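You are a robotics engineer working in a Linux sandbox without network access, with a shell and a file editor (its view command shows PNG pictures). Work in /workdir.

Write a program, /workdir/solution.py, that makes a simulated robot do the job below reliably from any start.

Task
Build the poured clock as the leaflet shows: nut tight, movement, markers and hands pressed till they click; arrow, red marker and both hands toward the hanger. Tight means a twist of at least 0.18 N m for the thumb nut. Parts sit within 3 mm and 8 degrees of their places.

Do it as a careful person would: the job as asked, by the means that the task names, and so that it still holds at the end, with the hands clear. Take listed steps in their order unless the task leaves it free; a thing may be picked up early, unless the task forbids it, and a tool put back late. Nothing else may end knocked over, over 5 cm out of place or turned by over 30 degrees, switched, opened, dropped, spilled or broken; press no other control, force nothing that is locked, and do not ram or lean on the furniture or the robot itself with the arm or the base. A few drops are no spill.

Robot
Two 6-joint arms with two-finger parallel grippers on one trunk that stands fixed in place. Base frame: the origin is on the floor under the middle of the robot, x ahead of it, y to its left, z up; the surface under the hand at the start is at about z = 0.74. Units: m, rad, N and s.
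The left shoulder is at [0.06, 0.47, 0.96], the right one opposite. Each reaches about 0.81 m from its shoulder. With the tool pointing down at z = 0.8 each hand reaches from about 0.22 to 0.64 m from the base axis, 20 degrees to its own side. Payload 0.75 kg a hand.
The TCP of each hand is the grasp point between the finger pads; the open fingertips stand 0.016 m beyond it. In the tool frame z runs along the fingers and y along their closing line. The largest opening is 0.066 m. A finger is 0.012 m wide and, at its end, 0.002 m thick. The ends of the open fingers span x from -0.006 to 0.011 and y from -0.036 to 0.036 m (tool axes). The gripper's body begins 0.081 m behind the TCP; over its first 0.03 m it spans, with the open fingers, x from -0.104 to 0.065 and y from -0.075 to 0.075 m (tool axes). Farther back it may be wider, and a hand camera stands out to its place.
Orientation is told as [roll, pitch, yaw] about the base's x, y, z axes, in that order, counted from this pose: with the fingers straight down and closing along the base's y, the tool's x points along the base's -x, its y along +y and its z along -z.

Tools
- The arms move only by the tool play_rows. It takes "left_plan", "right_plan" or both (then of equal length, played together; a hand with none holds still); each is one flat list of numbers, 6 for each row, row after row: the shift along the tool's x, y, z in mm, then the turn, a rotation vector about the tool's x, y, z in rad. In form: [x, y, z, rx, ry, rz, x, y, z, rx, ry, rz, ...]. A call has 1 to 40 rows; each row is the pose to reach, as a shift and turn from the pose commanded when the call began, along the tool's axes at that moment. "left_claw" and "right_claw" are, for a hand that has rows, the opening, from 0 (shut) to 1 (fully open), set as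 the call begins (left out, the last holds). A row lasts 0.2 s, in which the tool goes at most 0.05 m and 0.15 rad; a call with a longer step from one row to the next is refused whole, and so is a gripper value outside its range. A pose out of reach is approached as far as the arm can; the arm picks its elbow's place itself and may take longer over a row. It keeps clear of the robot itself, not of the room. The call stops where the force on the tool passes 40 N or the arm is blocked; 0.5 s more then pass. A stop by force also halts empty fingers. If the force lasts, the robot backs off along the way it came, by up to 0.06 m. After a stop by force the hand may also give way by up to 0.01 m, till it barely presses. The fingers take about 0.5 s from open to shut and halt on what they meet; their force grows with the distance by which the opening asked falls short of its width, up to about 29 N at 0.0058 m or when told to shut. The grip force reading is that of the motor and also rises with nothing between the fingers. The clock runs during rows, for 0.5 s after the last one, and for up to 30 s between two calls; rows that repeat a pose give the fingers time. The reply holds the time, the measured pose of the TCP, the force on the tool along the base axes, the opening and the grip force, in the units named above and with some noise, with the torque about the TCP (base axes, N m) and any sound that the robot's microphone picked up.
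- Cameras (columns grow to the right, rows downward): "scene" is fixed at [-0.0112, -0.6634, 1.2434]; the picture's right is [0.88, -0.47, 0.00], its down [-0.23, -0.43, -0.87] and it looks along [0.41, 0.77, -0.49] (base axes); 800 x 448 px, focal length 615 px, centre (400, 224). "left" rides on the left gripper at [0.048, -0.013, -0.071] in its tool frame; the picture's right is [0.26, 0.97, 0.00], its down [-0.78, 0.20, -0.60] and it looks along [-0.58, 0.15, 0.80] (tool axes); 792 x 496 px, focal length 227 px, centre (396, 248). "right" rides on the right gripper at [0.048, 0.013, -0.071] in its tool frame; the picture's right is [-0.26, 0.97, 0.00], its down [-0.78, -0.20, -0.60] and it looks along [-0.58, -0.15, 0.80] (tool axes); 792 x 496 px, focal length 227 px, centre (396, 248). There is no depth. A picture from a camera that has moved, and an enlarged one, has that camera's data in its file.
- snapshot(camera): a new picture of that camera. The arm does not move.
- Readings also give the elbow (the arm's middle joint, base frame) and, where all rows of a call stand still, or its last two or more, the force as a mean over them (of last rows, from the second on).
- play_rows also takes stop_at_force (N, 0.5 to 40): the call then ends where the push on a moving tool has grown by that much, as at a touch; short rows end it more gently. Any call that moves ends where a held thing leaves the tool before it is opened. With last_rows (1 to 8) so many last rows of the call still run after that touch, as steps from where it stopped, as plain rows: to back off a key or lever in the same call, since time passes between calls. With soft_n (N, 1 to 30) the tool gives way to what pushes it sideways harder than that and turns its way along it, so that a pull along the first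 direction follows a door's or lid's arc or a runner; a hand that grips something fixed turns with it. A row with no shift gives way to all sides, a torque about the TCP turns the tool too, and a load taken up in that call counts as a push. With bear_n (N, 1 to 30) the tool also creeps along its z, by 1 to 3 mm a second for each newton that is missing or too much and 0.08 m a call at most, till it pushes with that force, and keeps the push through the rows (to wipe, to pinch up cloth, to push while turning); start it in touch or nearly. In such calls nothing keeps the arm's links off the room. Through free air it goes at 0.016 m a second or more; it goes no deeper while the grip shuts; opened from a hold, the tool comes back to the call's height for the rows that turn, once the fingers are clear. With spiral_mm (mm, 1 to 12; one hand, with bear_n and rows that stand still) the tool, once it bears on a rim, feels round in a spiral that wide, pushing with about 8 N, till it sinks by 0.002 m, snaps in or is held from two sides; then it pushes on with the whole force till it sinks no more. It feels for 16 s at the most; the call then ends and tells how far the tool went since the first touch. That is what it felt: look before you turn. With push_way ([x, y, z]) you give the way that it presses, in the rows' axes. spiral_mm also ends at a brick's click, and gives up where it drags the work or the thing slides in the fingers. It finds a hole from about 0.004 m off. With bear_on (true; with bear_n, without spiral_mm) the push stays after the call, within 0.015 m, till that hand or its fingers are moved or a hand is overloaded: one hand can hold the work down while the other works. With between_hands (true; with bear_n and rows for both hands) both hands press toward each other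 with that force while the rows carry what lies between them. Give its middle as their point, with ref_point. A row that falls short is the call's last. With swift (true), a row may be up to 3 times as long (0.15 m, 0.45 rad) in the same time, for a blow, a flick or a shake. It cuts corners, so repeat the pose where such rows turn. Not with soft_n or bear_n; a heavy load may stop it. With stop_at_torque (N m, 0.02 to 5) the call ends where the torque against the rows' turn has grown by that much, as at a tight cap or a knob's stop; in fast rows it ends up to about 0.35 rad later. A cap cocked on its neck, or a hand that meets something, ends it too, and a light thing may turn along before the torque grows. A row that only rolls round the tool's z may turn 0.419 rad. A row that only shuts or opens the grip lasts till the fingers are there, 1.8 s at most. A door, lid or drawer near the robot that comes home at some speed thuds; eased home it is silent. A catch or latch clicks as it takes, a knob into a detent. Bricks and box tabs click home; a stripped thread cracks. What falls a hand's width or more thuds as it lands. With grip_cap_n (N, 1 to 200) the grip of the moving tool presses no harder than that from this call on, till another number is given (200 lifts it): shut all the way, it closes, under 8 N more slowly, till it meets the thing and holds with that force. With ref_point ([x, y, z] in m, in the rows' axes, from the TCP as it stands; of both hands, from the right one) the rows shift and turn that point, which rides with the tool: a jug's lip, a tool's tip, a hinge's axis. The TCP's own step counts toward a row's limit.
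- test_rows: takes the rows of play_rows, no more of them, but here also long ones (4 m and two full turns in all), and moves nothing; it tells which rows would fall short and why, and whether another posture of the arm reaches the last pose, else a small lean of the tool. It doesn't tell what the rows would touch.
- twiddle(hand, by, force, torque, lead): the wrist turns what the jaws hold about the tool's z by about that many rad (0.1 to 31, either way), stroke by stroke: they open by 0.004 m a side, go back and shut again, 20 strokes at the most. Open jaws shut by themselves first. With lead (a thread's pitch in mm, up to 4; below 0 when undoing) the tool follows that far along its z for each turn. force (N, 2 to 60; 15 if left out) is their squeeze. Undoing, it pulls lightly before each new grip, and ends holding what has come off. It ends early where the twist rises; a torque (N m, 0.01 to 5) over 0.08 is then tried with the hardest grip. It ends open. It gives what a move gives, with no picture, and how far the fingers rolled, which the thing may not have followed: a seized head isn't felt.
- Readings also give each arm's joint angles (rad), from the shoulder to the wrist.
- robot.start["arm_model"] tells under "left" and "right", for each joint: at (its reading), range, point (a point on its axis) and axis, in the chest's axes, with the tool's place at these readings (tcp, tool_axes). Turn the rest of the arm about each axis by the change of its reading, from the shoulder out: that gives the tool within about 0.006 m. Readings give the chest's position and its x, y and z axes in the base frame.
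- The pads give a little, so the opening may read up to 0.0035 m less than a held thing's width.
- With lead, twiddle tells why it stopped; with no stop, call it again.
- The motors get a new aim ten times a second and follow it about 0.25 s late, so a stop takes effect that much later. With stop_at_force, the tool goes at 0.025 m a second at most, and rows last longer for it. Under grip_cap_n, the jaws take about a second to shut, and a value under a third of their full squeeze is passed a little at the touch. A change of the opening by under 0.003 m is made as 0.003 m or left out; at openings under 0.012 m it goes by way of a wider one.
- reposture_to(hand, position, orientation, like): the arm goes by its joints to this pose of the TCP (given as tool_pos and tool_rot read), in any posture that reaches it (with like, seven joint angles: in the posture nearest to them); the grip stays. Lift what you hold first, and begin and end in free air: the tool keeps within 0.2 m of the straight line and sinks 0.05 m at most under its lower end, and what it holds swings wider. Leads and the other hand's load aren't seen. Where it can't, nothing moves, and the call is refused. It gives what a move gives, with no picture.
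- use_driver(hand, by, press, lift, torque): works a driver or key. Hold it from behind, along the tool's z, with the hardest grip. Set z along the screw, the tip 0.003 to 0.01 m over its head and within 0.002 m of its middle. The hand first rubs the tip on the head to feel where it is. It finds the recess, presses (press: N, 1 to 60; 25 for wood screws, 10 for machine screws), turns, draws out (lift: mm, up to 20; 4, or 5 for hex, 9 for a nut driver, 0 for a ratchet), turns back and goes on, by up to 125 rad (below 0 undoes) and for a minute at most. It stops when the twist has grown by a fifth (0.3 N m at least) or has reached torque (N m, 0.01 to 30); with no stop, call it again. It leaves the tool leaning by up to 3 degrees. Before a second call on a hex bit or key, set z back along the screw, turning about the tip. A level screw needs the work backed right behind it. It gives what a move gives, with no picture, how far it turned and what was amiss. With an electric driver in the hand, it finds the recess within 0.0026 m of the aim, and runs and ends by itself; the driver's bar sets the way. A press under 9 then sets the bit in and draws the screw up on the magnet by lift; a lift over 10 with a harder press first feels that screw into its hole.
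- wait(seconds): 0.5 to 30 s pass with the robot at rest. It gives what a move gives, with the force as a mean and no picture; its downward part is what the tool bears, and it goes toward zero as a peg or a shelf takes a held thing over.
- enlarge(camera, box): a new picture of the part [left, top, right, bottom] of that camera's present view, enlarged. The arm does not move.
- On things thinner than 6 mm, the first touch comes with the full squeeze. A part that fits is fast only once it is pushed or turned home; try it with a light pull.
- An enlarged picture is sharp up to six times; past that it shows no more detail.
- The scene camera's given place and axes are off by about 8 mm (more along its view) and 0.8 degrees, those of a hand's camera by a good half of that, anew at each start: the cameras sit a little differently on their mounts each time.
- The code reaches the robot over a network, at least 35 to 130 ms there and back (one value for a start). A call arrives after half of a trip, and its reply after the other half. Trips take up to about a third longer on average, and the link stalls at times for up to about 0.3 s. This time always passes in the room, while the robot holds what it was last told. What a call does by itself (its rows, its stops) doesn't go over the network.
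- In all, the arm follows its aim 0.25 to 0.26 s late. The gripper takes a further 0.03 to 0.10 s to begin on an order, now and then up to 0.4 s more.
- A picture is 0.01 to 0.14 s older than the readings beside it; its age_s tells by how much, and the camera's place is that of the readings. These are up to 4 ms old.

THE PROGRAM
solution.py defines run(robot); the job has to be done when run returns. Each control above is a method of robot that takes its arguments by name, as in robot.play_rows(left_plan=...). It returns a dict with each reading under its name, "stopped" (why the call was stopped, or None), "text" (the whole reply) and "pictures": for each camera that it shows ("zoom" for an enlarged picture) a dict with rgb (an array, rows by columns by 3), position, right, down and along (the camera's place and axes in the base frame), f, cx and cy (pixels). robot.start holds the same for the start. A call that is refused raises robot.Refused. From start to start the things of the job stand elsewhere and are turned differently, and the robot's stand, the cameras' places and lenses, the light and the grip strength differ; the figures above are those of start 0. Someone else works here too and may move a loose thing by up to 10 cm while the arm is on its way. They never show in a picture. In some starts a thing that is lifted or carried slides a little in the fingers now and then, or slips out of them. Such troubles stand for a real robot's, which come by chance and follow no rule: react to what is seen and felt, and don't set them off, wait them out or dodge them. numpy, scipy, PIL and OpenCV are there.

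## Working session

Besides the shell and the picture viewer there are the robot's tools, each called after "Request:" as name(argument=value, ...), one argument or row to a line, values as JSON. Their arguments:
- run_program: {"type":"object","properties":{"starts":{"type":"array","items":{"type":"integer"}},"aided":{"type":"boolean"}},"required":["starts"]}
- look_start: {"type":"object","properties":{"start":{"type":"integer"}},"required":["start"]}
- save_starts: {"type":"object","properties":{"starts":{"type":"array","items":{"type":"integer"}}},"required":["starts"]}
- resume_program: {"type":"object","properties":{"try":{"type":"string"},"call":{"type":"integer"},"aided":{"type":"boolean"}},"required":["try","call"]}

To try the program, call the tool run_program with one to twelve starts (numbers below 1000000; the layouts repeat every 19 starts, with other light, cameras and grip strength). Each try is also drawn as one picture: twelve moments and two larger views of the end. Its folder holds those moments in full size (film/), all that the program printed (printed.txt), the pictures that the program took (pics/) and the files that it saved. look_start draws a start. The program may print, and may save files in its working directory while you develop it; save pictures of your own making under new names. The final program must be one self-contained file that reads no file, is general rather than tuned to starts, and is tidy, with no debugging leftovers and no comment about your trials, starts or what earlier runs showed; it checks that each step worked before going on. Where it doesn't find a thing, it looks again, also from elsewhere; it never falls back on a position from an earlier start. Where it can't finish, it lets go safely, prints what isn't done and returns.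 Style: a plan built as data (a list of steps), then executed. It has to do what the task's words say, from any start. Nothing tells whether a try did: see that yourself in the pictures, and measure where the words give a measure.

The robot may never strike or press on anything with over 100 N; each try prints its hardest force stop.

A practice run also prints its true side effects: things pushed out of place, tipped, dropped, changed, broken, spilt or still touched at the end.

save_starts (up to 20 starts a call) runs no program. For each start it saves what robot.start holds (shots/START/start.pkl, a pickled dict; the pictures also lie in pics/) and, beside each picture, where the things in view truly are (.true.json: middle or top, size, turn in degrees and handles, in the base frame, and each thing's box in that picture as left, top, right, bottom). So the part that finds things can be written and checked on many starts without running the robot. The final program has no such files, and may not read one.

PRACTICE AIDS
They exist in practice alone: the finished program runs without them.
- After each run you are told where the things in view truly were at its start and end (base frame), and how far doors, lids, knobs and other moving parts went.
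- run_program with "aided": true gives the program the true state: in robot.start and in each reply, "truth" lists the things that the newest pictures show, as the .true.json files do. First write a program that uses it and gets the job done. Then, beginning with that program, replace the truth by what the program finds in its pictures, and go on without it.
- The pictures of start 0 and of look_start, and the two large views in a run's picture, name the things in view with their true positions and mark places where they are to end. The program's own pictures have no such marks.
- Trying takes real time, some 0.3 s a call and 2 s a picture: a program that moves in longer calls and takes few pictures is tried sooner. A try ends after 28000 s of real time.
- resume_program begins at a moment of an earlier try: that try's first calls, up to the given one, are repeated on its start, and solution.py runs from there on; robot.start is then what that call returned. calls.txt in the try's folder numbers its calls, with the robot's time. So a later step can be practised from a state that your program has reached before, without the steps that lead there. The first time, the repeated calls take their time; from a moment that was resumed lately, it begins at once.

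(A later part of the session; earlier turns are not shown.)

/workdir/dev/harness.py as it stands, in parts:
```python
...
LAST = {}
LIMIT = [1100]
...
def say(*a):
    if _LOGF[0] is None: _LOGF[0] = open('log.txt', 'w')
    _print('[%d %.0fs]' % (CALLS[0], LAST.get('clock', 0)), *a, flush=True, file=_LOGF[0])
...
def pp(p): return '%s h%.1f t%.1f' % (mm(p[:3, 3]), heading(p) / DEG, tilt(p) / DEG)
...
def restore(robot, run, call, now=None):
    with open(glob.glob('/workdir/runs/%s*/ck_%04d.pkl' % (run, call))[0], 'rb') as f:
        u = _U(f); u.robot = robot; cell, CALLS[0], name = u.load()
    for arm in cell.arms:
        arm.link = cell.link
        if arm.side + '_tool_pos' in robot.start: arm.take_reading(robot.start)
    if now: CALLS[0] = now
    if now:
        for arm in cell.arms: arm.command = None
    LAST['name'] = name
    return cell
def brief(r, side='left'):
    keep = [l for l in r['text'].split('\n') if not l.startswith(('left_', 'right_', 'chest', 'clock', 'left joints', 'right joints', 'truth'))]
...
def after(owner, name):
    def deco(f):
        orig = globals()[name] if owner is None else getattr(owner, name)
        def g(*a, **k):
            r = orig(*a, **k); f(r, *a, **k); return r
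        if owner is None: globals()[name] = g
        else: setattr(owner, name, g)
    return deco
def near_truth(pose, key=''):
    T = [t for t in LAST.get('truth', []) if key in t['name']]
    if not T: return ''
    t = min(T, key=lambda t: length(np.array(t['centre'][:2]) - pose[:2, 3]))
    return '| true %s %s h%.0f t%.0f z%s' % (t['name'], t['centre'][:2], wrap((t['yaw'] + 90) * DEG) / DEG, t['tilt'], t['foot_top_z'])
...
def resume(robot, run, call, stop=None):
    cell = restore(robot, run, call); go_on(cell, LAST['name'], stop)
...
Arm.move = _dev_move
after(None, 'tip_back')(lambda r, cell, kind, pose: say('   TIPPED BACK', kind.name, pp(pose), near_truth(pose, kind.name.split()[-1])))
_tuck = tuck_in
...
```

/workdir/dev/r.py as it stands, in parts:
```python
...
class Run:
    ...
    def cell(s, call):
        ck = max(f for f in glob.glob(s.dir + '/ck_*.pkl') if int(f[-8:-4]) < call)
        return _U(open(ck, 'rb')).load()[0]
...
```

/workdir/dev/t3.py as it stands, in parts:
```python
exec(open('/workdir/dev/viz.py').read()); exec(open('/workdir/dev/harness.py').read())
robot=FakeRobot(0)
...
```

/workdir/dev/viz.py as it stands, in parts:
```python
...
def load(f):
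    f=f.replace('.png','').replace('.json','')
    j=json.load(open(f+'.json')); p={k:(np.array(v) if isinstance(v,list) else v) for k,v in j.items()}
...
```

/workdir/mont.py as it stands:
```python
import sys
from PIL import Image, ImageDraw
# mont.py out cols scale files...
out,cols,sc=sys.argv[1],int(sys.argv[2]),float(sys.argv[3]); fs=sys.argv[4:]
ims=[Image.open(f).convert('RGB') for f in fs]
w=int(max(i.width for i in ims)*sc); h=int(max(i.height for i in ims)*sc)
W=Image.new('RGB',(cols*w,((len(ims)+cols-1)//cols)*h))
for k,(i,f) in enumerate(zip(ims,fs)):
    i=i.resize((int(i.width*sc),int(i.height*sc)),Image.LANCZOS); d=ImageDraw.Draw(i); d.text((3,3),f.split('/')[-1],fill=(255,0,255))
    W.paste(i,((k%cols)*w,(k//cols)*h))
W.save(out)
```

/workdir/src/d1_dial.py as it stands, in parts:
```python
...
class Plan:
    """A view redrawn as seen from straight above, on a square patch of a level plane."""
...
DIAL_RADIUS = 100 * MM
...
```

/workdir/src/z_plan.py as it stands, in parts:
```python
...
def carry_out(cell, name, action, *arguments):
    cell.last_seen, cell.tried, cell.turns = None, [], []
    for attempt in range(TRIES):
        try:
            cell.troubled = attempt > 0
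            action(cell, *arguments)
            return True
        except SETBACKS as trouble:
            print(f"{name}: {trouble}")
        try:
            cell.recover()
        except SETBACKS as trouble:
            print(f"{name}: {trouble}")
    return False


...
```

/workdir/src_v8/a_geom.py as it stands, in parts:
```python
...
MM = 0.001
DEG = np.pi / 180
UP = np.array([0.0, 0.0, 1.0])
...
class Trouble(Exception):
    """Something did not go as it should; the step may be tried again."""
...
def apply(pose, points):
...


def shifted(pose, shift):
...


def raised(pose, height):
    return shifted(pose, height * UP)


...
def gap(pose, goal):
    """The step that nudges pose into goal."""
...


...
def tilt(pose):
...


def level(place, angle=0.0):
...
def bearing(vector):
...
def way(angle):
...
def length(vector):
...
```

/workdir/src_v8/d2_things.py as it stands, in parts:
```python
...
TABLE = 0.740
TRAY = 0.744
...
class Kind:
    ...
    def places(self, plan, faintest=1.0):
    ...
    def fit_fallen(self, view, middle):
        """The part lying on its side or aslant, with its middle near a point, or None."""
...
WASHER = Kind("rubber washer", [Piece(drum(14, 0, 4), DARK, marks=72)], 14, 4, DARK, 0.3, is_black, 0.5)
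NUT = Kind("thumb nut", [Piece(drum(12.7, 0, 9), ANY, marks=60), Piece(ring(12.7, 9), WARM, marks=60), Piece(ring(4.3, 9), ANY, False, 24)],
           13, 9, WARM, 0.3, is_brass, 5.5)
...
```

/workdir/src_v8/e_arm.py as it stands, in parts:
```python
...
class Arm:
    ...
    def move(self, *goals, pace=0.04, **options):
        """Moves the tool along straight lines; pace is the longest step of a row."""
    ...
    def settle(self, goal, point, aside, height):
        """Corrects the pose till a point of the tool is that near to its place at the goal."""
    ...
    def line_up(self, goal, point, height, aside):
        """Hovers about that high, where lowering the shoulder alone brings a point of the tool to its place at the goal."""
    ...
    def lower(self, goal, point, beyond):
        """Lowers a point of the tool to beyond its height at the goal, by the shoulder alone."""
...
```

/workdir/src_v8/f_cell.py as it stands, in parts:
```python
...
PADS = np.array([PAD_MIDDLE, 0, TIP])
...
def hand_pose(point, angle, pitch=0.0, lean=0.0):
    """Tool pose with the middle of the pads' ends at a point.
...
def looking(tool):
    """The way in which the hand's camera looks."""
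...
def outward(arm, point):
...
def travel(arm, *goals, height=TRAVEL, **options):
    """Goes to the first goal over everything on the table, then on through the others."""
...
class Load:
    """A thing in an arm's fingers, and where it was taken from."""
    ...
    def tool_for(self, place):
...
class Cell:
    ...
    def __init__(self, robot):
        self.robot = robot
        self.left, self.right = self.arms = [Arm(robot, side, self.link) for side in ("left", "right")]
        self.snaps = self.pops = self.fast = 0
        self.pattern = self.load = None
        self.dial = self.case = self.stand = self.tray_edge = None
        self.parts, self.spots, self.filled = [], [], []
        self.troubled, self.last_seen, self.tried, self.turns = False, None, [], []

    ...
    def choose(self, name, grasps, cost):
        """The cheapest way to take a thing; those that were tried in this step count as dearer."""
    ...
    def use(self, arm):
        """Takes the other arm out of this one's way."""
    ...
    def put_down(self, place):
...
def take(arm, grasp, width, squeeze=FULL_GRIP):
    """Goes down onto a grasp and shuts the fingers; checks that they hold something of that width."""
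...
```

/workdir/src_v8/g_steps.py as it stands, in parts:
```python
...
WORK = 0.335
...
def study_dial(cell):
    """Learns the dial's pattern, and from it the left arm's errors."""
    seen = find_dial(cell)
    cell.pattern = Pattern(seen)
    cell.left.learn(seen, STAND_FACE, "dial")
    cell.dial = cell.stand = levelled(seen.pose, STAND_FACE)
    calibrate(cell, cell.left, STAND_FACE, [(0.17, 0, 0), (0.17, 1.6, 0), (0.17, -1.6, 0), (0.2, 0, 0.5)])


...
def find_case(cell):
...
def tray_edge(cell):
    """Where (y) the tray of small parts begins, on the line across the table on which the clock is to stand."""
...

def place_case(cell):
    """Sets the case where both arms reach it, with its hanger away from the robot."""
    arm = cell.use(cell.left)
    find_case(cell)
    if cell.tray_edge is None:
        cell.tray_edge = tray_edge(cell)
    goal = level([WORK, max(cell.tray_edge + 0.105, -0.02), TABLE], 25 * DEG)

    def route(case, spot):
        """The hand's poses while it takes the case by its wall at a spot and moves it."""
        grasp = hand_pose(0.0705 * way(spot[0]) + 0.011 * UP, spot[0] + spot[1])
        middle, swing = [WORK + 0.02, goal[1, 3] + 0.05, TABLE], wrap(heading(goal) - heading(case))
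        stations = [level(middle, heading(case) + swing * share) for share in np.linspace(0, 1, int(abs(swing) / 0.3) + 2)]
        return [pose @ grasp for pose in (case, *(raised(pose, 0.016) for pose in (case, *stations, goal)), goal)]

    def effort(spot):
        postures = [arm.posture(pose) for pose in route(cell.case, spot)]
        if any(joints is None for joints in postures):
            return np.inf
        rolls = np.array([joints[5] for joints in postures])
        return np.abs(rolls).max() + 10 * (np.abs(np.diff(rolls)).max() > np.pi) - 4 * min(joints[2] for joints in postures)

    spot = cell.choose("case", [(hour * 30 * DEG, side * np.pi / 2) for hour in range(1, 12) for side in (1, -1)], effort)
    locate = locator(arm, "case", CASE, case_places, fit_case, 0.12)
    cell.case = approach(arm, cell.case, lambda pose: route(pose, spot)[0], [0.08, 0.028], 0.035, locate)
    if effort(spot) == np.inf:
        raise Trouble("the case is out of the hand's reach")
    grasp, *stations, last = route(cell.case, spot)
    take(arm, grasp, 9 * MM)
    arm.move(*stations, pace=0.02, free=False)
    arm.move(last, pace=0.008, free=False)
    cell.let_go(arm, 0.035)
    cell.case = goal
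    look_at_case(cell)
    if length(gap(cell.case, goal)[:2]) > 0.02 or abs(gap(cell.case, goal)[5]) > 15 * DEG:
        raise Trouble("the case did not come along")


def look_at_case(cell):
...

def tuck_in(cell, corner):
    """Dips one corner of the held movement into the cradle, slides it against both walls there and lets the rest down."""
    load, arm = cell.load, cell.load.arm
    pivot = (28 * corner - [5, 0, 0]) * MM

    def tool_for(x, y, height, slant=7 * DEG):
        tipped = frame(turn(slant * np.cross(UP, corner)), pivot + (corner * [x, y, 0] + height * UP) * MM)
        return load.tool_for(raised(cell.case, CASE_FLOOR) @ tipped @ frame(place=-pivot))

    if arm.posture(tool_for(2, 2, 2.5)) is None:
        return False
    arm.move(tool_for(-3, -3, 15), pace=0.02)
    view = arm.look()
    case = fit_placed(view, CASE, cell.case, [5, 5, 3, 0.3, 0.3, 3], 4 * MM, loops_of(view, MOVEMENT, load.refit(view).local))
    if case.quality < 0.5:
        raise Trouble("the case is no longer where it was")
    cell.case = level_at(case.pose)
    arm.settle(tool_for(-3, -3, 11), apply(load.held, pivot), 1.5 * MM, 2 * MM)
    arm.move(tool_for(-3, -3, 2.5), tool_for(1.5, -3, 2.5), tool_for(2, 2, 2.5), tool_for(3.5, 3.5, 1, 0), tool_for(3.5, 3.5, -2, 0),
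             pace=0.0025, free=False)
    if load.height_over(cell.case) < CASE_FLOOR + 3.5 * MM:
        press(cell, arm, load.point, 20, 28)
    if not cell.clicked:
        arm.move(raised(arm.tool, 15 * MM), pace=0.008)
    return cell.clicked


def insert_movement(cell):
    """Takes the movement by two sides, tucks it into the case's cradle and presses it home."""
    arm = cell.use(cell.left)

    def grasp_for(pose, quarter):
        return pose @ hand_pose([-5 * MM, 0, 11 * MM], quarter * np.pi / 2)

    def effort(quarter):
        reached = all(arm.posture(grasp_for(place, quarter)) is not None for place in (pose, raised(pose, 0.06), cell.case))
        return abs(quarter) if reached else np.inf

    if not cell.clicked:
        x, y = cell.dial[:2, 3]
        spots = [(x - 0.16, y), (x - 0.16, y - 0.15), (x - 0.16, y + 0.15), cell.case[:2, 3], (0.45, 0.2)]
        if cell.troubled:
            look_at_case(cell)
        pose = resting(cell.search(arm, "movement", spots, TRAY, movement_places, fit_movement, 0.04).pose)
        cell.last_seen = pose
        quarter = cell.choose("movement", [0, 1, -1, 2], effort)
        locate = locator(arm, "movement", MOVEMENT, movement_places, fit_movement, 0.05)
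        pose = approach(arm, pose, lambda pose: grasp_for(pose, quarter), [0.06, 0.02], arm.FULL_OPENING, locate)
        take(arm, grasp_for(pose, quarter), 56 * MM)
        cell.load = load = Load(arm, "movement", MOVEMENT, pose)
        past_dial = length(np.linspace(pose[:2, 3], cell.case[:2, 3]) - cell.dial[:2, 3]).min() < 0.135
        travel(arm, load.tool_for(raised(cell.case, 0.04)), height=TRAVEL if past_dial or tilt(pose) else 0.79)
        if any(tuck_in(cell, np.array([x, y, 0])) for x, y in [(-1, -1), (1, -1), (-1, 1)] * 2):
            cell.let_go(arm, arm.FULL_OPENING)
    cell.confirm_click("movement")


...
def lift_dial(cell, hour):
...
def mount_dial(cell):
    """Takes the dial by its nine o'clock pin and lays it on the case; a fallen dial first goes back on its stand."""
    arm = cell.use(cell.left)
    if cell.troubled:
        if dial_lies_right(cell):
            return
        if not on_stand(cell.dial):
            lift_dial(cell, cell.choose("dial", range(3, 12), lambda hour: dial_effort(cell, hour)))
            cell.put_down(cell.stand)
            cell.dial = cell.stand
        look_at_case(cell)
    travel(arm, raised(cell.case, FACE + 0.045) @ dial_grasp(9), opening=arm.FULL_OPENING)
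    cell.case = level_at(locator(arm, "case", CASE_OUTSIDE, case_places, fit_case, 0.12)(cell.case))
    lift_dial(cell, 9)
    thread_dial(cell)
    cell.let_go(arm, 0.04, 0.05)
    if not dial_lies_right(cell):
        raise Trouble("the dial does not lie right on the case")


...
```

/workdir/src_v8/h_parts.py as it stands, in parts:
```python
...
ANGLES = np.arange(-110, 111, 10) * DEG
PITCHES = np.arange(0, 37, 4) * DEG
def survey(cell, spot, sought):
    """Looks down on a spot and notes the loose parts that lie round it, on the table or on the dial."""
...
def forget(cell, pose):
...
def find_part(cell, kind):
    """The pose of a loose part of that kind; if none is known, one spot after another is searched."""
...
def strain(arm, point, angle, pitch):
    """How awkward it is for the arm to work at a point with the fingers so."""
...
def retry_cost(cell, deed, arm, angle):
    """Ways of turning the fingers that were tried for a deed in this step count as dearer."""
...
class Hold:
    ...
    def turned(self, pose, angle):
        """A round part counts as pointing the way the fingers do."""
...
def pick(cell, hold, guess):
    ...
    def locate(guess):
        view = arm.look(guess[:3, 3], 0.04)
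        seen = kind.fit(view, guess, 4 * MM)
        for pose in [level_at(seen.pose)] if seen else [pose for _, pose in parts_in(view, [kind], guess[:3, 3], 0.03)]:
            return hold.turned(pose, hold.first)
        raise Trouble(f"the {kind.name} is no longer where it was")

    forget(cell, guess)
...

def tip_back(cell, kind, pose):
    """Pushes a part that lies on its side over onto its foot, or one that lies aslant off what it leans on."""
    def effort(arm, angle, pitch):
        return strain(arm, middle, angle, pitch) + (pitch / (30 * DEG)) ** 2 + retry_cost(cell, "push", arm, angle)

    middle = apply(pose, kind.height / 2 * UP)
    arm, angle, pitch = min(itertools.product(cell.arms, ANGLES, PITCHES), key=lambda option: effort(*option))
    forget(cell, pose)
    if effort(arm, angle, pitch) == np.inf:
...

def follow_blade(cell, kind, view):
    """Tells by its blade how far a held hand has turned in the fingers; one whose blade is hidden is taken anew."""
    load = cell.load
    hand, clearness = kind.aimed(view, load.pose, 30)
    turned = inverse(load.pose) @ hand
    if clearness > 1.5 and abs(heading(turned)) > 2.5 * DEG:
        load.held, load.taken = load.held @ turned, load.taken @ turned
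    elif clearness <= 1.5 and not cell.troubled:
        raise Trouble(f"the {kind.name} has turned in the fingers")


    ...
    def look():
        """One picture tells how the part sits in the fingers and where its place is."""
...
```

View /workdir/pics/m.png

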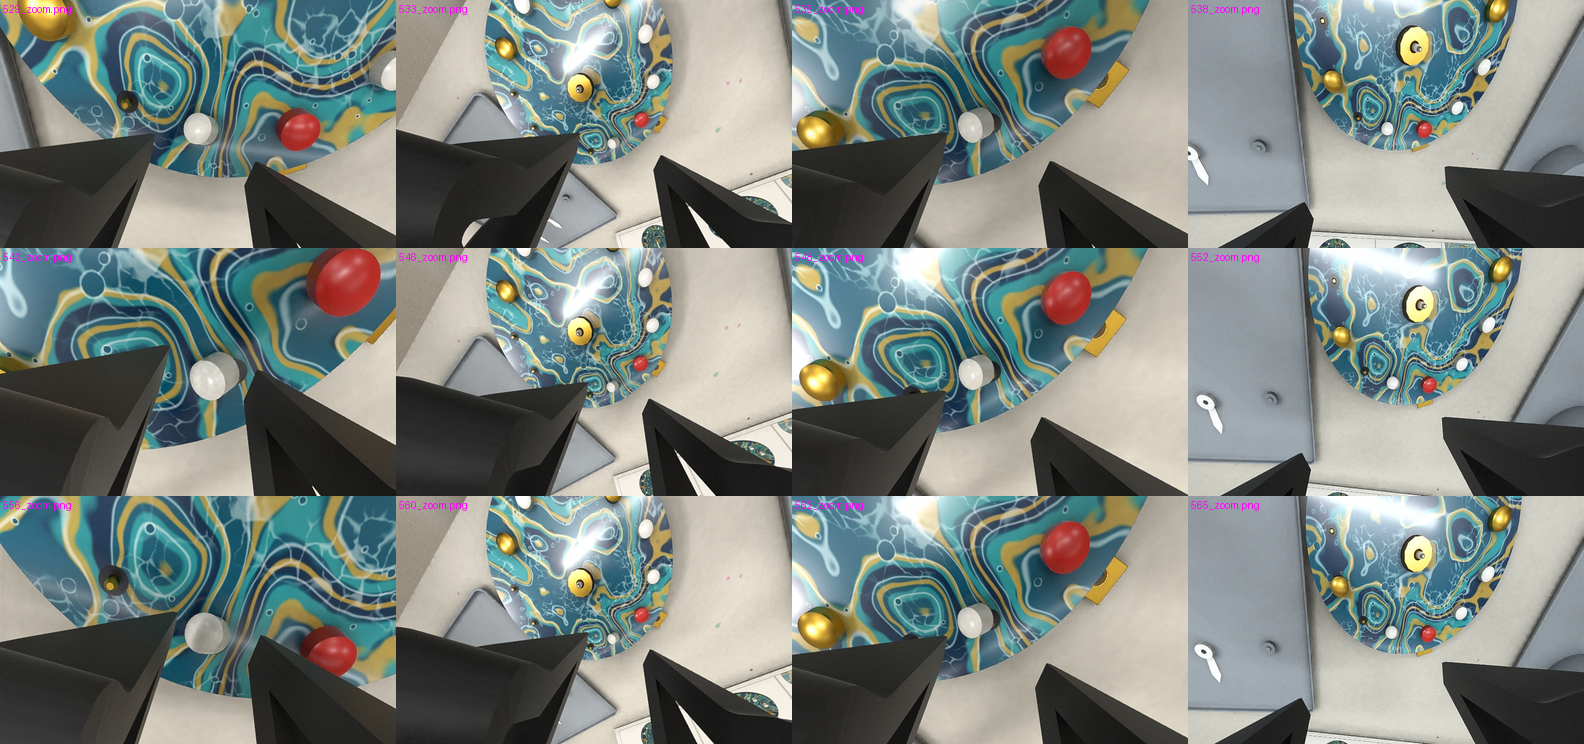

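```bash
cd /workdir && P=runs/047_start72/pics; ls $P | grep png | sed -n '/^\(49\|50\|51\|52\)/p' | tr '\n' ' '; python3 mont.py pics/m.png 2 1.0 $(ls $P/*.png | sed -n '/\/\(49\|50\|51\|52\)[0-9]_/p' | tail -4) $P/542_zoom.png $P/556_zoom.png
```

```text
499_zoom.png 507_zoom.png 516_zoom.png 529_zoom.png 
```

View /workdir/pics/m.png

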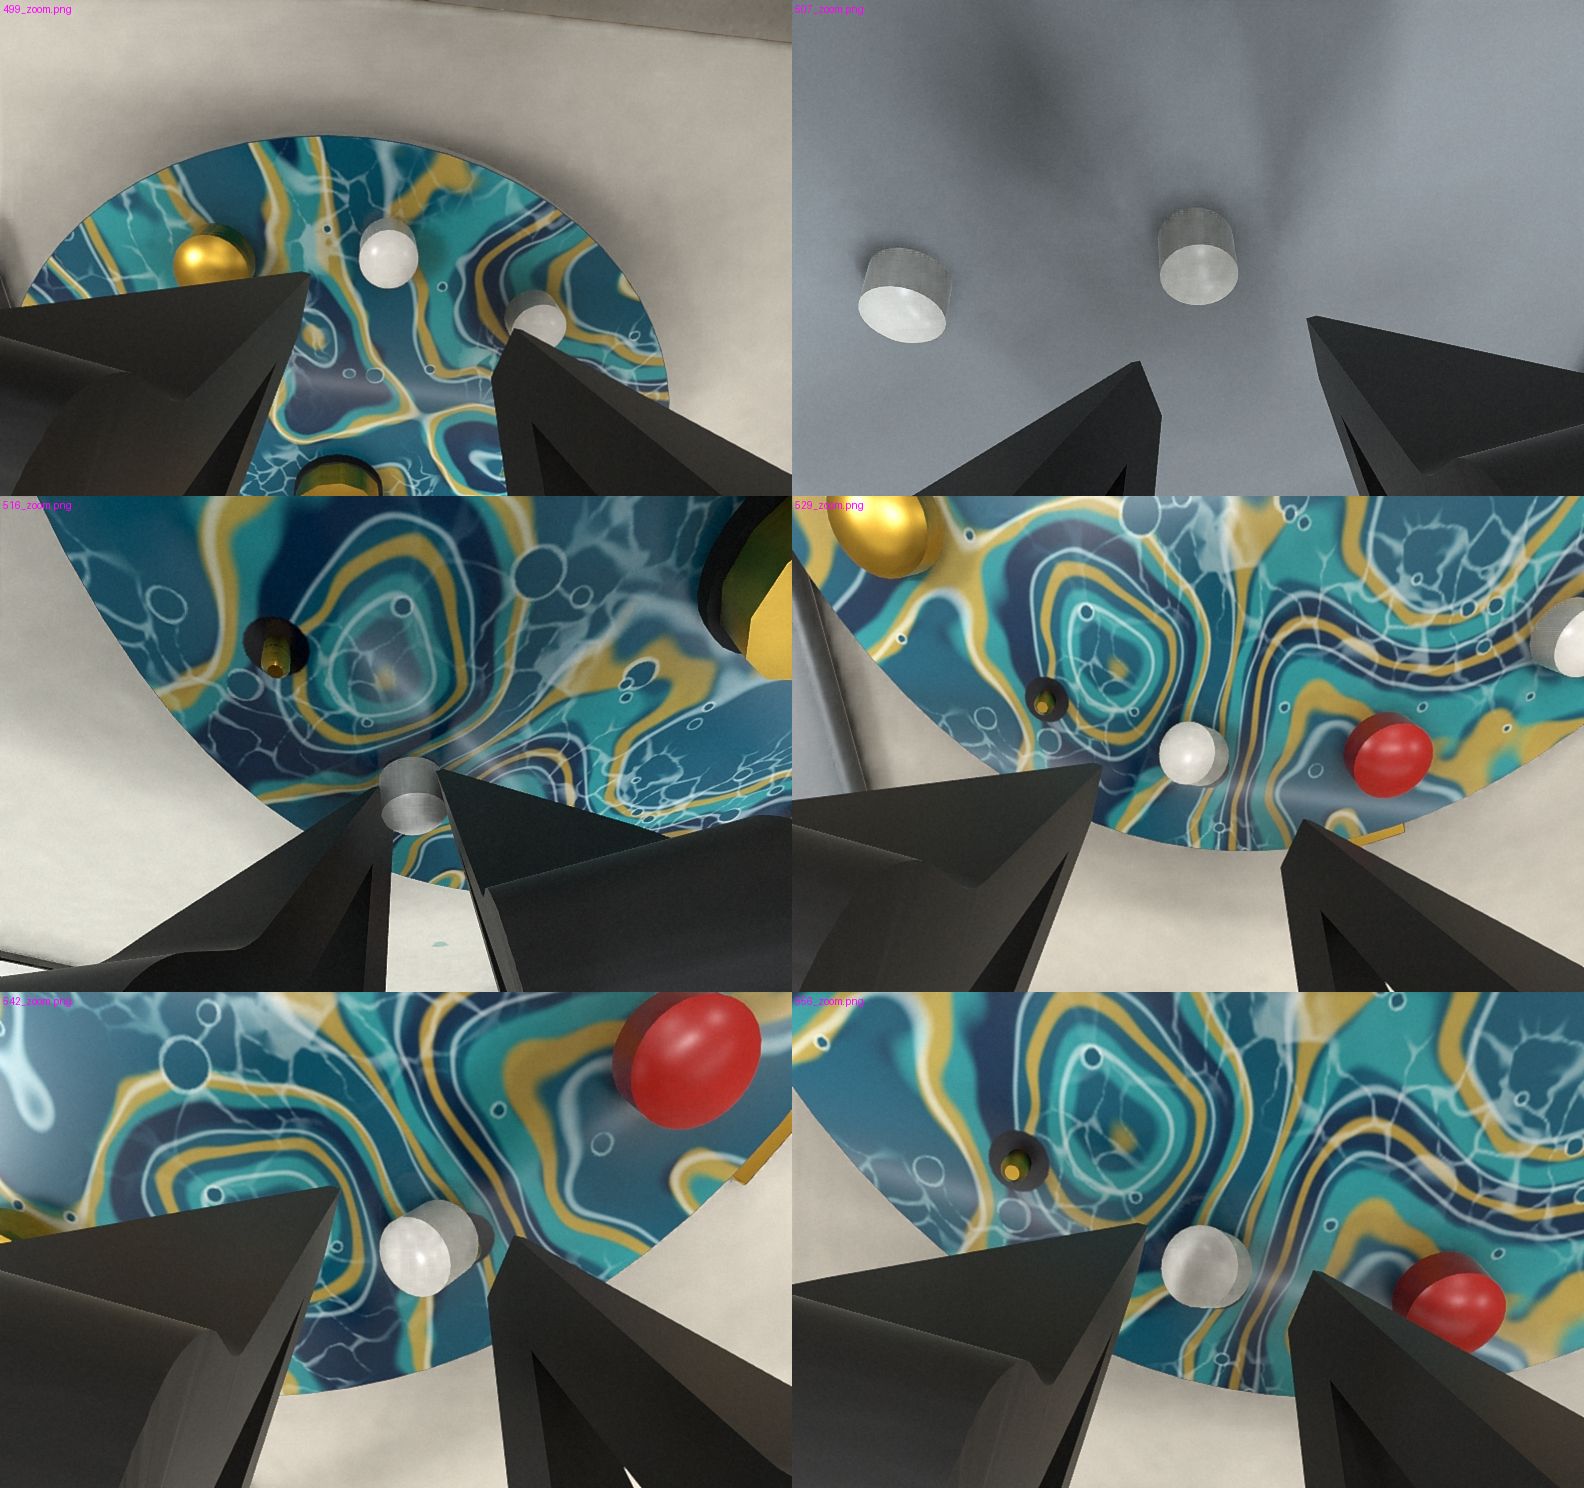

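```bash
cd /workdir && python3 - <<'EOF'
import re
def sub(path, a, b):
    s = open(path).read(); assert s.count(a) == 1, (path, s.count(a), a[:60]); open(path, 'w').write(s.replace(a, b))

# ---- the case goes back to its place
sub('src/g_steps.py', '''def place_case(cell):
    """Sets the case where both arms reach it, with its hanger away from the robot."""
    arm = cell.use(cell.left)
    find_case(cell)
    if cell.tray_edge is None:
        cell.tray_edge = tray_edge(cell)
    goal = level([WORK, max(cell.tray_edge + 0.105, -0.02), TABLE], 25 * DEG)

''', '''def place_case(cell):
    """Sets the case where both arms reach it, with its hanger away from the robot."""
    find_case(cell)
    if cell.work is None:
        cell.tray_edge = tray_edge(cell)
        cell.work = level([WORK, max(cell.tray_edge + 0.105, -0.02), TABLE], 25 * DEG)
    move_case(cell)


def astray(cell):
    miss = gap(cell.case, cell.work)
    return length(miss[:2]) > 0.025 or abs(miss[5]) > 18 * DEG


def move_case(cell):
    """Takes the case by its wall to the place where the clock is built."""
    arm, goal = cell.use(cell.left), cell.work

''')
sub('src/g_steps.py', '''    if length(gap(cell.case, goal)[:2]) > 0.02 or abs(gap(cell.case, goal)[5]) > 15 * DEG:
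        raise Trouble("the case did not come along")
''', '''    if astray(cell):
        raise Trouble("the case did not come along")
''')
sub('src/g_steps.py', '''def tuck_in(cell, corner):''', '''def restore_case(cell):
    """After some trouble, finds the case again and sets it back if it has been shifted."""
    look_at_case(cell)
    if astray(cell):
        move_case(cell)


def tuck_in(cell, corner):''')
sub('src/g_steps.py', '''        if cell.troubled:
            look_at_case(cell)
        pose = resting''', '''        if cell.troubled:
            restore_case(cell)
        pose = resting''')
sub('src/g_steps.py', '''            cell.dial = cell.stand
        look_at_case(cell)
''', '''            cell.dial = cell.stand
        restore_case(cell)
''')
sub('src/g_steps.py', '''fit_case, 0.12)(cell.case))
    lift_dial(cell, 9)''', '''fit_case, 0.12)(cell.case))
    if astray(cell):
        raise Trouble("the case has been shifted")
    lift_dial(cell, 9)''')
sub('src/f_cell.py', "self.dial = self.case = self.stand = self.tray_edge = None", "self.dial = self.case = self.stand = self.work = self.tray_edge = None")
sub('src/f_cell.py', "self.troubled, self.last_seen, self.tried, self.turns = False, None, [], []", "self.troubled, self.last_seen, self.tried, self.turns, self.doubts = False, None, [], [], []")
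sub('src/z_plan.py', "cell.last_seen, cell.tried, cell.turns = None, [], []", "cell.last_seen, cell.tried, cell.turns, cell.doubts = None, [], [], []")

# ---- parts that lean
sub('src/h_parts.py', '''            return hold.turned(pose, hold.first)
        raise Trouble''', '''            return hold.turned(pose, hold.first)
        cell.doubts.append(guess)
        raise Trouble''')
s = open('src/h_parts.py').read()
a, b = s.index('def tip_back(cell, kind, pose):'), s.index('def follow_blade(')
s = s[:a] + '''def lift_off(cell, arm, kind, pose):
    """Takes a part off what it leans on and lets it go nearby, where it drops onto its foot."""
    middle, centre = apply(pose, kind.height / 2 * UP), cell.dial[:3, 3]
    shift = 0.02 * way(bearing(pose[:3, 2] * pose[2, 2]))
    if middle[2] > centre[2] and length(middle - centre) < DIAL_RADIUS:
        shift = (centre + 0.045 * way(bearing(middle - centre)) - middle) * [1, 1, 0]
    grasp = shifted(arm.tool, middle + (kind.grip - kind.height / 2) * UP - apply(arm.tool, PADS))
    arm.move(raised(grasp, 0.015), pace=0.012, opening=2 * kind.radius + 14 * MM)
    take(arm, grasp, 2 * kind.radius + 1.5 * MM, squeeze=kind.squeeze)
    cell.load = Load(arm, kind.name, kind.shape, pose)
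    cell.last_seen = shifted(pose, shift)
    cell.put_down(cell.last_seen)


def push_over(cell, arm, kind, pose):
    """Pushes a part that lies on its side over onto its foot."""
    middle, axis = apply(pose, kind.height / 2 * UP), pose[:3, 2]
    push = -way(bearing(axis))
    if kind in (NUT, WASHER):
        clear = way(bearing(middle - cell.dial[:3, 3])) - way(outward(arm, middle))
        push = push * np.copysign(1, push @ clear) * cell.choose(kind.name, [1, -1], lambda sense: -sense / 2)
    corners = apply(pose, kind.hull.corners)
    behind, top = ((middle - corners) @ push).max() + 10 * MM, corners[:, 2].max() - 0.3 * kind.radius
    start = shifted(arm.tool, [*(middle - behind * push)[:2], top] - apply(arm.tool, PADS))
    arm.move(raised(start, 0.02), start, pace=0.01, opening=0)
    arm.settle(start, PADS, 2 * MM, 1 * MM)
    arm.move(shifted(start, (behind + 4 * MM) * push), pace=0.003, free=False)
    arm.move(raised(arm.tool, 0.03), pace=0.02)
    cell.last_seen = level(middle + kind.radius * push)


def stand_up(cell, kind, pose):
    """Looks closely at a part that does not stand on its foot, and sets it right."""
    def effort(arm, angle, pitch):
        return strain(arm, middle, angle, pitch) + (pitch / (30 * DEG)) ** 2 + retry_cost(cell, "right", arm, angle)

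    middle = apply(pose, kind.height / 2 * UP)
    arm, angle, pitch = min(itertools.product(cell.arms, ANGLES, PITCHES), key=lambda option: effort(*option))
    forget(cell, pose)
    if effort(arm, angle, pitch) == np.inf:
        raise Trouble(f"the {kind.name} is out of reach")
    cell.turns.append(("right", arm.side, angle))
    travel(cell.use(arm), hand_pose(middle + 0.04 * UP, angle, pitch), opening=0.05)
    view = arm.look(middle, 0.04)
    for place in [*kind.places(Plan(view, middle, 0.035, 1.25 * MM), 0.5)[:2], middle]:
        seen = kind.fit_fallen(view, place)
        if seen:
            cell.doubts.clear()
            return (lift_off if abs(seen.pose[2, 2]) > 0.4 else push_over)(cell, arm, kind, seen.pose)
    raise Trouble(f"the {kind.name} is no longer where it was")


def find_standing(cell, kind):
    """The pose of a loose part that stands on its foot; the search begins where the last one was lost.

    A part that seems to stand when seen from afar, but not from near, counts as aslant."""
    for _ in range(4):
        if cell.last_seen is not None:
            spot = np.array([*cell.last_seen[:2, 3], TRAY])
            cell.spots = [other for other in cell.spots if length(other - spot) > 0.03] + [spot]
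            survey(cell, spot, kind)
        pose = find_part(cell, kind)
        if not tilt(pose) and all(length((pose - doubt)[:2, 3]) > 6 * MM for doubt in cell.doubts):
            return pose
        cell.last_seen = pose
        stand_up(cell, kind, pose)
    raise Trouble(f"the {kind.name} has fallen over")


''' + s[b:]
open('src/h_parts.py', 'w').write(s)

# ---- harness
sub('dev/harness.py', "after(None, 'tip_back')(lambda r, cell, kind, pose: say('   TIPPED BACK', kind.name, pp(pose), near_truth(pose, kind.name.split()[-1])))",
"""after(None, 'lift_off')(lambda r, cell, arm, kind, pose: say('   LIFTED OFF', kind.name, pp(pose), 'lean %.0f look %.0f' % (bearing(pose[:3, 2]) / DEG, looking(arm.tool) / DEG)))
after(None, 'push_over')(lambda r, cell, arm, kind, pose: say('   PUSHED OVER', kind.name, pp(pose)))
after(Kind, 'fit_fallen')(lambda s, kind, view, m: say('   fallen', kind.name, s and '%s lean %.0f q%.2f' % (pp(s.pose), bearing(s.pose[:3, 2]) / DEG, s.quality), near_truth(level(m), kind.name.split()[-1])))""")
sub('dev/harness.py', "    LAST['name'] = name\n", "    LAST['name'] = name\n    if not hasattr(cell, 'work'): cell.work = None if cell.tray_edge is None else level([WORK, max(cell.tray_edge + 0.105, -0.02), TABLE], 25 * DEG)\n")
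open('dev/harness.py', 'a').write('''
LEAN = []
_set_in = set_in
def set_in(cell, look, mouth):
    if not LEAN or cell.troubled or 'marker' not in cell.load.name: return _set_in(cell, look, mouth)
    off, angle = LEAN.pop(0); seat = look(); load = cell.load; arm = load.arm
    goal = load.tool_for(shifted(seat, mouth * UP + off * MM * way(angle * DEG)))
    arm.line_up(goal, load.point, 3 * MM, 0.5 * MM); arm.lower(goal, load.point, 1 * MM); say('   INJECTED LEAN', off, angle)
''')
EOF
grep -n "np.log(length" src/d1_dial.py; sed -n 120,196p src/d1_dial.py; for s in 52 53 54 55; do grep STEP runs/042_start$s/log.txt | sed -n '4,5p;10,14p' | tr '\n' ' '; echo; done
```

```text
161:        if motion is None or agree.sum() < 6 or abs(np.log(length(motion[:, 0]))) > 0.3:
        shown = sighting.view.shows(apply(sighting.local, self.grid).reshape(-1, 3), margin=3 * MM).reshape(shade.shape)
        shown = cv2.erode(shown.astype(np.uint8), np.ones((15, 15), np.uint8)) > 0
        detail = self.details(shade) * shown
        clearer = shown & (contrast(detail) > 3 * contrast(self.detail))
        self.detail = np.where(clearer, detail, self.detail)
        keys, looks = self.features(shade, clearer)
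        self.keys, self.looks = np.vstack([self.keys, keys]), np.vstack([self.looks, looks])
        spots = np.mgrid[20:self.SIZE - 20:11, 20:self.SIZE - 20:11].reshape(2, -1).T
        points = self.points(spots)
        keep = (length(points) < DIAL_RADIUS - 6 * MM) & (length(points[:, None] - PINS).min(1) > 9 * MM)
        self.spots = np.array([s for s in spots[keep] if self.patch(self.detail, s, self.PATCH).std() > 3])

    def points(self, spots):
        flat = (np.asarray(spots, float) - (self.SIZE - 1) / 2) * self.STEP
        return np.concatenate([flat, np.zeros_like(flat[..., :1])], -1)

    def flatten(self, view, pose):
        image = view.softened(self.STEP / max(pose[2, 3], 0.1)) @ np.float32([0.6, 0.4, 0])
        return sample(image, view.pixels(apply(pose, self.grid)))

    def features(self, shade, where=True):
        where = where & (length(self.grid) < DIAL_RADIUS - 3 * MM)
        keys, looks = self.sift.detectAndCompute(shade.astype(np.uint8), where.astype(np.uint8))
        return np.reshape([key.pt for key in keys], (-1, 2)), looks if keys else self.looks[:0]

    @staticmethod
    def details(shade):
        return cv2.GaussianBlur(shade, (0, 0), 1.0) - cv2.GaussianBlur(shade, (0, 0), 5)

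    @staticmethod
    def patch(image, spot, half):
        return image[spot[1] - half:spot[1] + half + 1, spot[0] - half:spot[0] + half + 1]

    def rough_pose(self, view, pose, prior):
        keys, looks = self.features(self.flatten(view, pose))
        pairs = cv2.BFMatcher().knnMatch(self.looks, looks, k=2) if len(keys) > 5 else []
        pairs = [best for best, second in pairs if best.distance < 0.8 * second.distance]
        if len(pairs) < 6:
            return pose
        own, other = self.keys[[m.queryIdx for m in pairs]], keys[[m.trainIdx for m in pairs]]
        motion, agree = cv2.estimateAffinePartial2D(own, other, ransacReprojThreshold=5.0)
        if motion is None or agree.sum() < 6 or abs(np.log(length(motion[:, 0]))) > 0.3:
            return pose
        middle = self.points(motion @ [(self.SIZE - 1) / 2, (self.SIZE - 1) / 2, 1])
        moved, agree = pose @ level(middle, bearing(motion[:, 0])), agree.ravel() > 0
        pixels = view.pixels(apply(pose, self.points(other[agree])))
        return fit_points(view, self.points(own[agree]), pixels, moved, prior, 2.0)[0]

    def matches(self, view, pose, reach):
        detail, own, other = self.details(self.flatten(view, pose)), [], []
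        for spot in self.spots[view.shows(apply(pose, self.points(self.spots)), margin=2.5 * MM, border=8)]:
            around, known = self.patch(detail, spot, self.PATCH + reach), self.patch(self.detail, spot, self.PATCH)
            fit = cv2.matchTemplate(around, known, cv2.TM_CCOEFF_NORMED)
            _, best, _, (x, y) = cv2.minMaxLoc(fit)
            if best > 0.8 and 0 < min(x, y) and max(x, y) < 2 * reach:
                near = fit[y - 1:y + 2, x - 1:x + 2]
                mixed = (near[0, 0] + near[2, 2] - near[0, 2] - near[2, 0]) / 4
                bend = np.array([[near[1] @ [1, -2, 1], mixed], [mixed, near[:, 1] @ [1, -2, 1]]])
                if np.linalg.eigvalsh(bend).max() < -0.025:
                    slope = np.array([near[1, 2] - near[1, 0], near[2, 1] - near[0, 1]]) / 2
                    own.append(spot)
                    other.append(spot + [x - reach, y - reach] - np.linalg.solve(bend, slope))
        return np.reshape(own, (-1, 2)), np.reshape(other, (-1, 2))

    def find(self, view, guess, spread=(20, 20, 8, 3, 3, 20)):
        """The dial near a guessed pose in the room, or None."""
        camera = view.pose
        prior = belief(spread, camera[:3, :3].T)
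        pose = self.rough_pose(view, inverse(camera) @ guess, prior)
        for reach in (8, 3):
            own, other = self.matches(view, pose, reach)
            if len(own) < 8:
                return None
            pixels = view.pixels(apply(pose, self.points(other)))
            blur = max(0.3, 0.08 * MM * view.focal / np.median(apply(pose, self.points(own))[:, 2]))
            pose, information, good = fit_points(view, self.points(own), pixels, pose, prior, blur)
        return Sighting(view, pose, information, good.mean(), int(good.sum())) if good.sum() >= 8 and good.mean() > 0.5 else None
[34 51s] ==== STEP 3 press the movement into the case [58 81s] ==== STEP 4 lay the dial on the case [225 332s] ==== STEP 9 press on the red marker [251 367s] ==== STEP 10 press on the brass marker at 9 [279 402s] ==== STEP 11 press on the brass marker at 6 [302 430s] ==== STEP 12 press on the brass marker at 3 [328 460s] ==== STEP 13 press on the white marker at 10 
[48 70s] ==== STEP 3 press the movement into the case [68 94s] ==== STEP 4 lay the dial on the case [211 313s] ==== STEP 9 press on the red marker [244 358s] ==== STEP 10 press on the brass marker at 9 [268 392s] ==== STEP 11 press on the brass marker at 6 [302 430s] ==== STEP 12 press on the brass marker at 3 [327 456s] ==== STEP 13 press on the white marker at 10 
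[36 51s] ==== STEP 3 press the movement into the case [55 75s] ==== STEP 4 lay the dial on the case [207 292s] ==== STEP 9 press on the red marker [229 324s] ==== STEP 10 press on the brass marker at 9 [252 355s] ==== STEP 11 press on the brass marker at 6 [281 387s] ==== STEP 12 press on the brass marker at 3 [320 425s] ==== STEP 13 press on the white marker at 10 
[36 52s] ==== STEP 3 press the movement into the case [58 78s] ==== STEP 4 lay the dial on the case [203 288s] ==== STEP 9 press on the red marker [227 323s] ==== STEP 10 press on the brass marker at 9 [253 356s] ==== STEP 11 press on the brass marker at 6 [273 379s] ==== STEP 12 press on the brass marker at 3 [296 403s] ==== STEP 13 press on the white marker at 10 
```

```bash
cd /workdir && sed -i 's/or abs(np.log(length(motion\[:, 0\]))) > 0.3:/or not 0.74 < length(motion[:, 0]) < 1.35:/' src/d1_dial.py && cat >> dev/harness.py <<'EOF'

def which(robot, options):
    """(run, call) among the options whose logged reply is most like robot.start"""
    def cost(o):
        log = pickle.load(open('/workdir/runs/%s/log.pkl' % o[0], 'rb')); r = [l for l in log if l[0] <= o[1] and 'clock' in l[3]][-1][3]
        return sum(np.abs(np.array(r[k]) - robot.start[k]).sum() for k in ('left_joint angles', 'right_joint angles') if k in r and k in robot.start) + 0.01 * abs(r['clock'] - robot.start['clock'])
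    return min(options, key=cost)
EOF
cat > dev/x.py <<'EOF'
def experiment(robot):
    LIMIT[0] = 2500
    run, call = which(robot, [('042_start52', 225), ('042_start53', 327), ('042_start54', 320)])
    k = int(run[-2:])
    LEAN.extend([(4.0 + 0.5 * (i % 3), 37 * k + 100 * i) for i in range(12)])
    resume(robot, run, call, stop={52: 14, 53: 18, 54: 18}[k])
EOF
./build.sh dev/x.py
```

```text
2487 solution.py
```

Request:
resume_program(
  try="042_start53",
  call=327,
  aided=true,
)

```text
start 53: the program ran to its end; ended at 1691 s after 474 calls; force stops 0; side effects: none; picture: runs/048_start53/film.png
truly, at the start (base frame, m): clock case middle [0.399, 0.116, 0.753], turned 25.0 degrees; poured dial middle [0.459, 0.39, 0.792], turned -86.0 degrees; rubber washer middle [0.449, -0.083, 0.754], turned 91.0 degrees; clock movement middle [0.301, 0.379, 0.771], turned -86.0 degrees; thumb nut middle [0.505, -0.111, 0.748], turned -165.0 degrees; twelve marker middle [0.297, -0.188, 0.75], turned 91.0 degrees; hour marker middle [0.348, -0.238, 0.75], turned 91.0 degrees; hour marker middle [0.294, -0.084, 0.75], turned 91.0 degrees; quarter marker middle [0.345, -0.134, 0.75], turned 91.0 degrees; hour marker middle [0.397, -0.185, 0.75], turned 91.0 degrees; hour marker middle [0.298, -0.24, 0.75], turned 91.0 degrees; quarter marker middle [0.394, -0.081, 0.75], turned 91.0 degrees; hour marker middle [0.295, -0.136, 0.75], turned 91.0 degrees; hour marker middle [0.347, -0.186, 0.75], turned 91.0 degrees; quarter marker middle [0.398, -0.237, 0.75], turned 91.0 degrees; hour marker middle [0.344, -0.082, 0.75], turned 91.0 degrees
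truly, at the end (base frame, m): clock case middle [0.344, 0.052, 0.753], turned -70.0 degrees; poured dial middle [0.322, 0.043, 0.77], turned -70.0 degrees; rubber washer middle [0.322, 0.044, 0.774], turned 86.0 degrees; clock movement middle [0.318, 0.042, 0.775], turned -70.0 degrees; thumb nut middle [0.322, 0.043, 0.78], turned 127.0 degrees; twelve marker middle [0.395, 0.071, 0.778], turned 49.0 degrees; hour marker middle [0.348, -0.238, 0.75], turned 91.0 degrees; hour marker middle [0.335, 0.12, 0.778], turned -166.0 degrees; quarter marker middle [0.249, 0.016, 0.778], turned 108.0 degrees; hour marker middle [0.397, -0.185, 0.75], turned 91.0 degrees; hour marker middle [0.298, -0.24, 0.75], turned 91.0 degrees; quarter marker middle [0.295, 0.116, 0.778], turned 70.0 degrees; hour marker middle [0.262, 0.093, 0.778], turned 100.0 degrees; hour marker middle [0.347, -0.186, 0.75], turned 91.0 degrees; quarter marker middle [0.349, -0.03, 0.778], turned 88.0 degrees; hour marker middle [0.52, 0.022, 0.746], turned 103.0 degrees
[343] press on the white marker at 10: the white marker is not in its place
[383] press on the white marker at 10: the fingers missed what they were to take
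[437] press on the white marker at 8: the white marker is not in its place
[480] press on the white marker at 8: the white marker has fallen over
[568] press on the white marker at 11: the white marker is not in its place
[616] press on the white marker at 11: the white marker has fallen over
[660] press on the white marker at 11: the white marker has fallen over
[672] press on the white marker at 11: the white marker is no longer where it was
[698] press on the white marker at 11: the white marker is no longer where it was
[723] press on the white marker at 11: the white marker is no longer where it was
[762] press on the white marker at 11: the white marker has fallen over
[774] press on the white marker at 11: the white marker is no longer where it was
[786] press on the white marker at 11: the white marker is no longer where it was
[798] press on the white marker at 11: the white marker is no longer where it was
[801] end; sim 1690 real 1990 s
```

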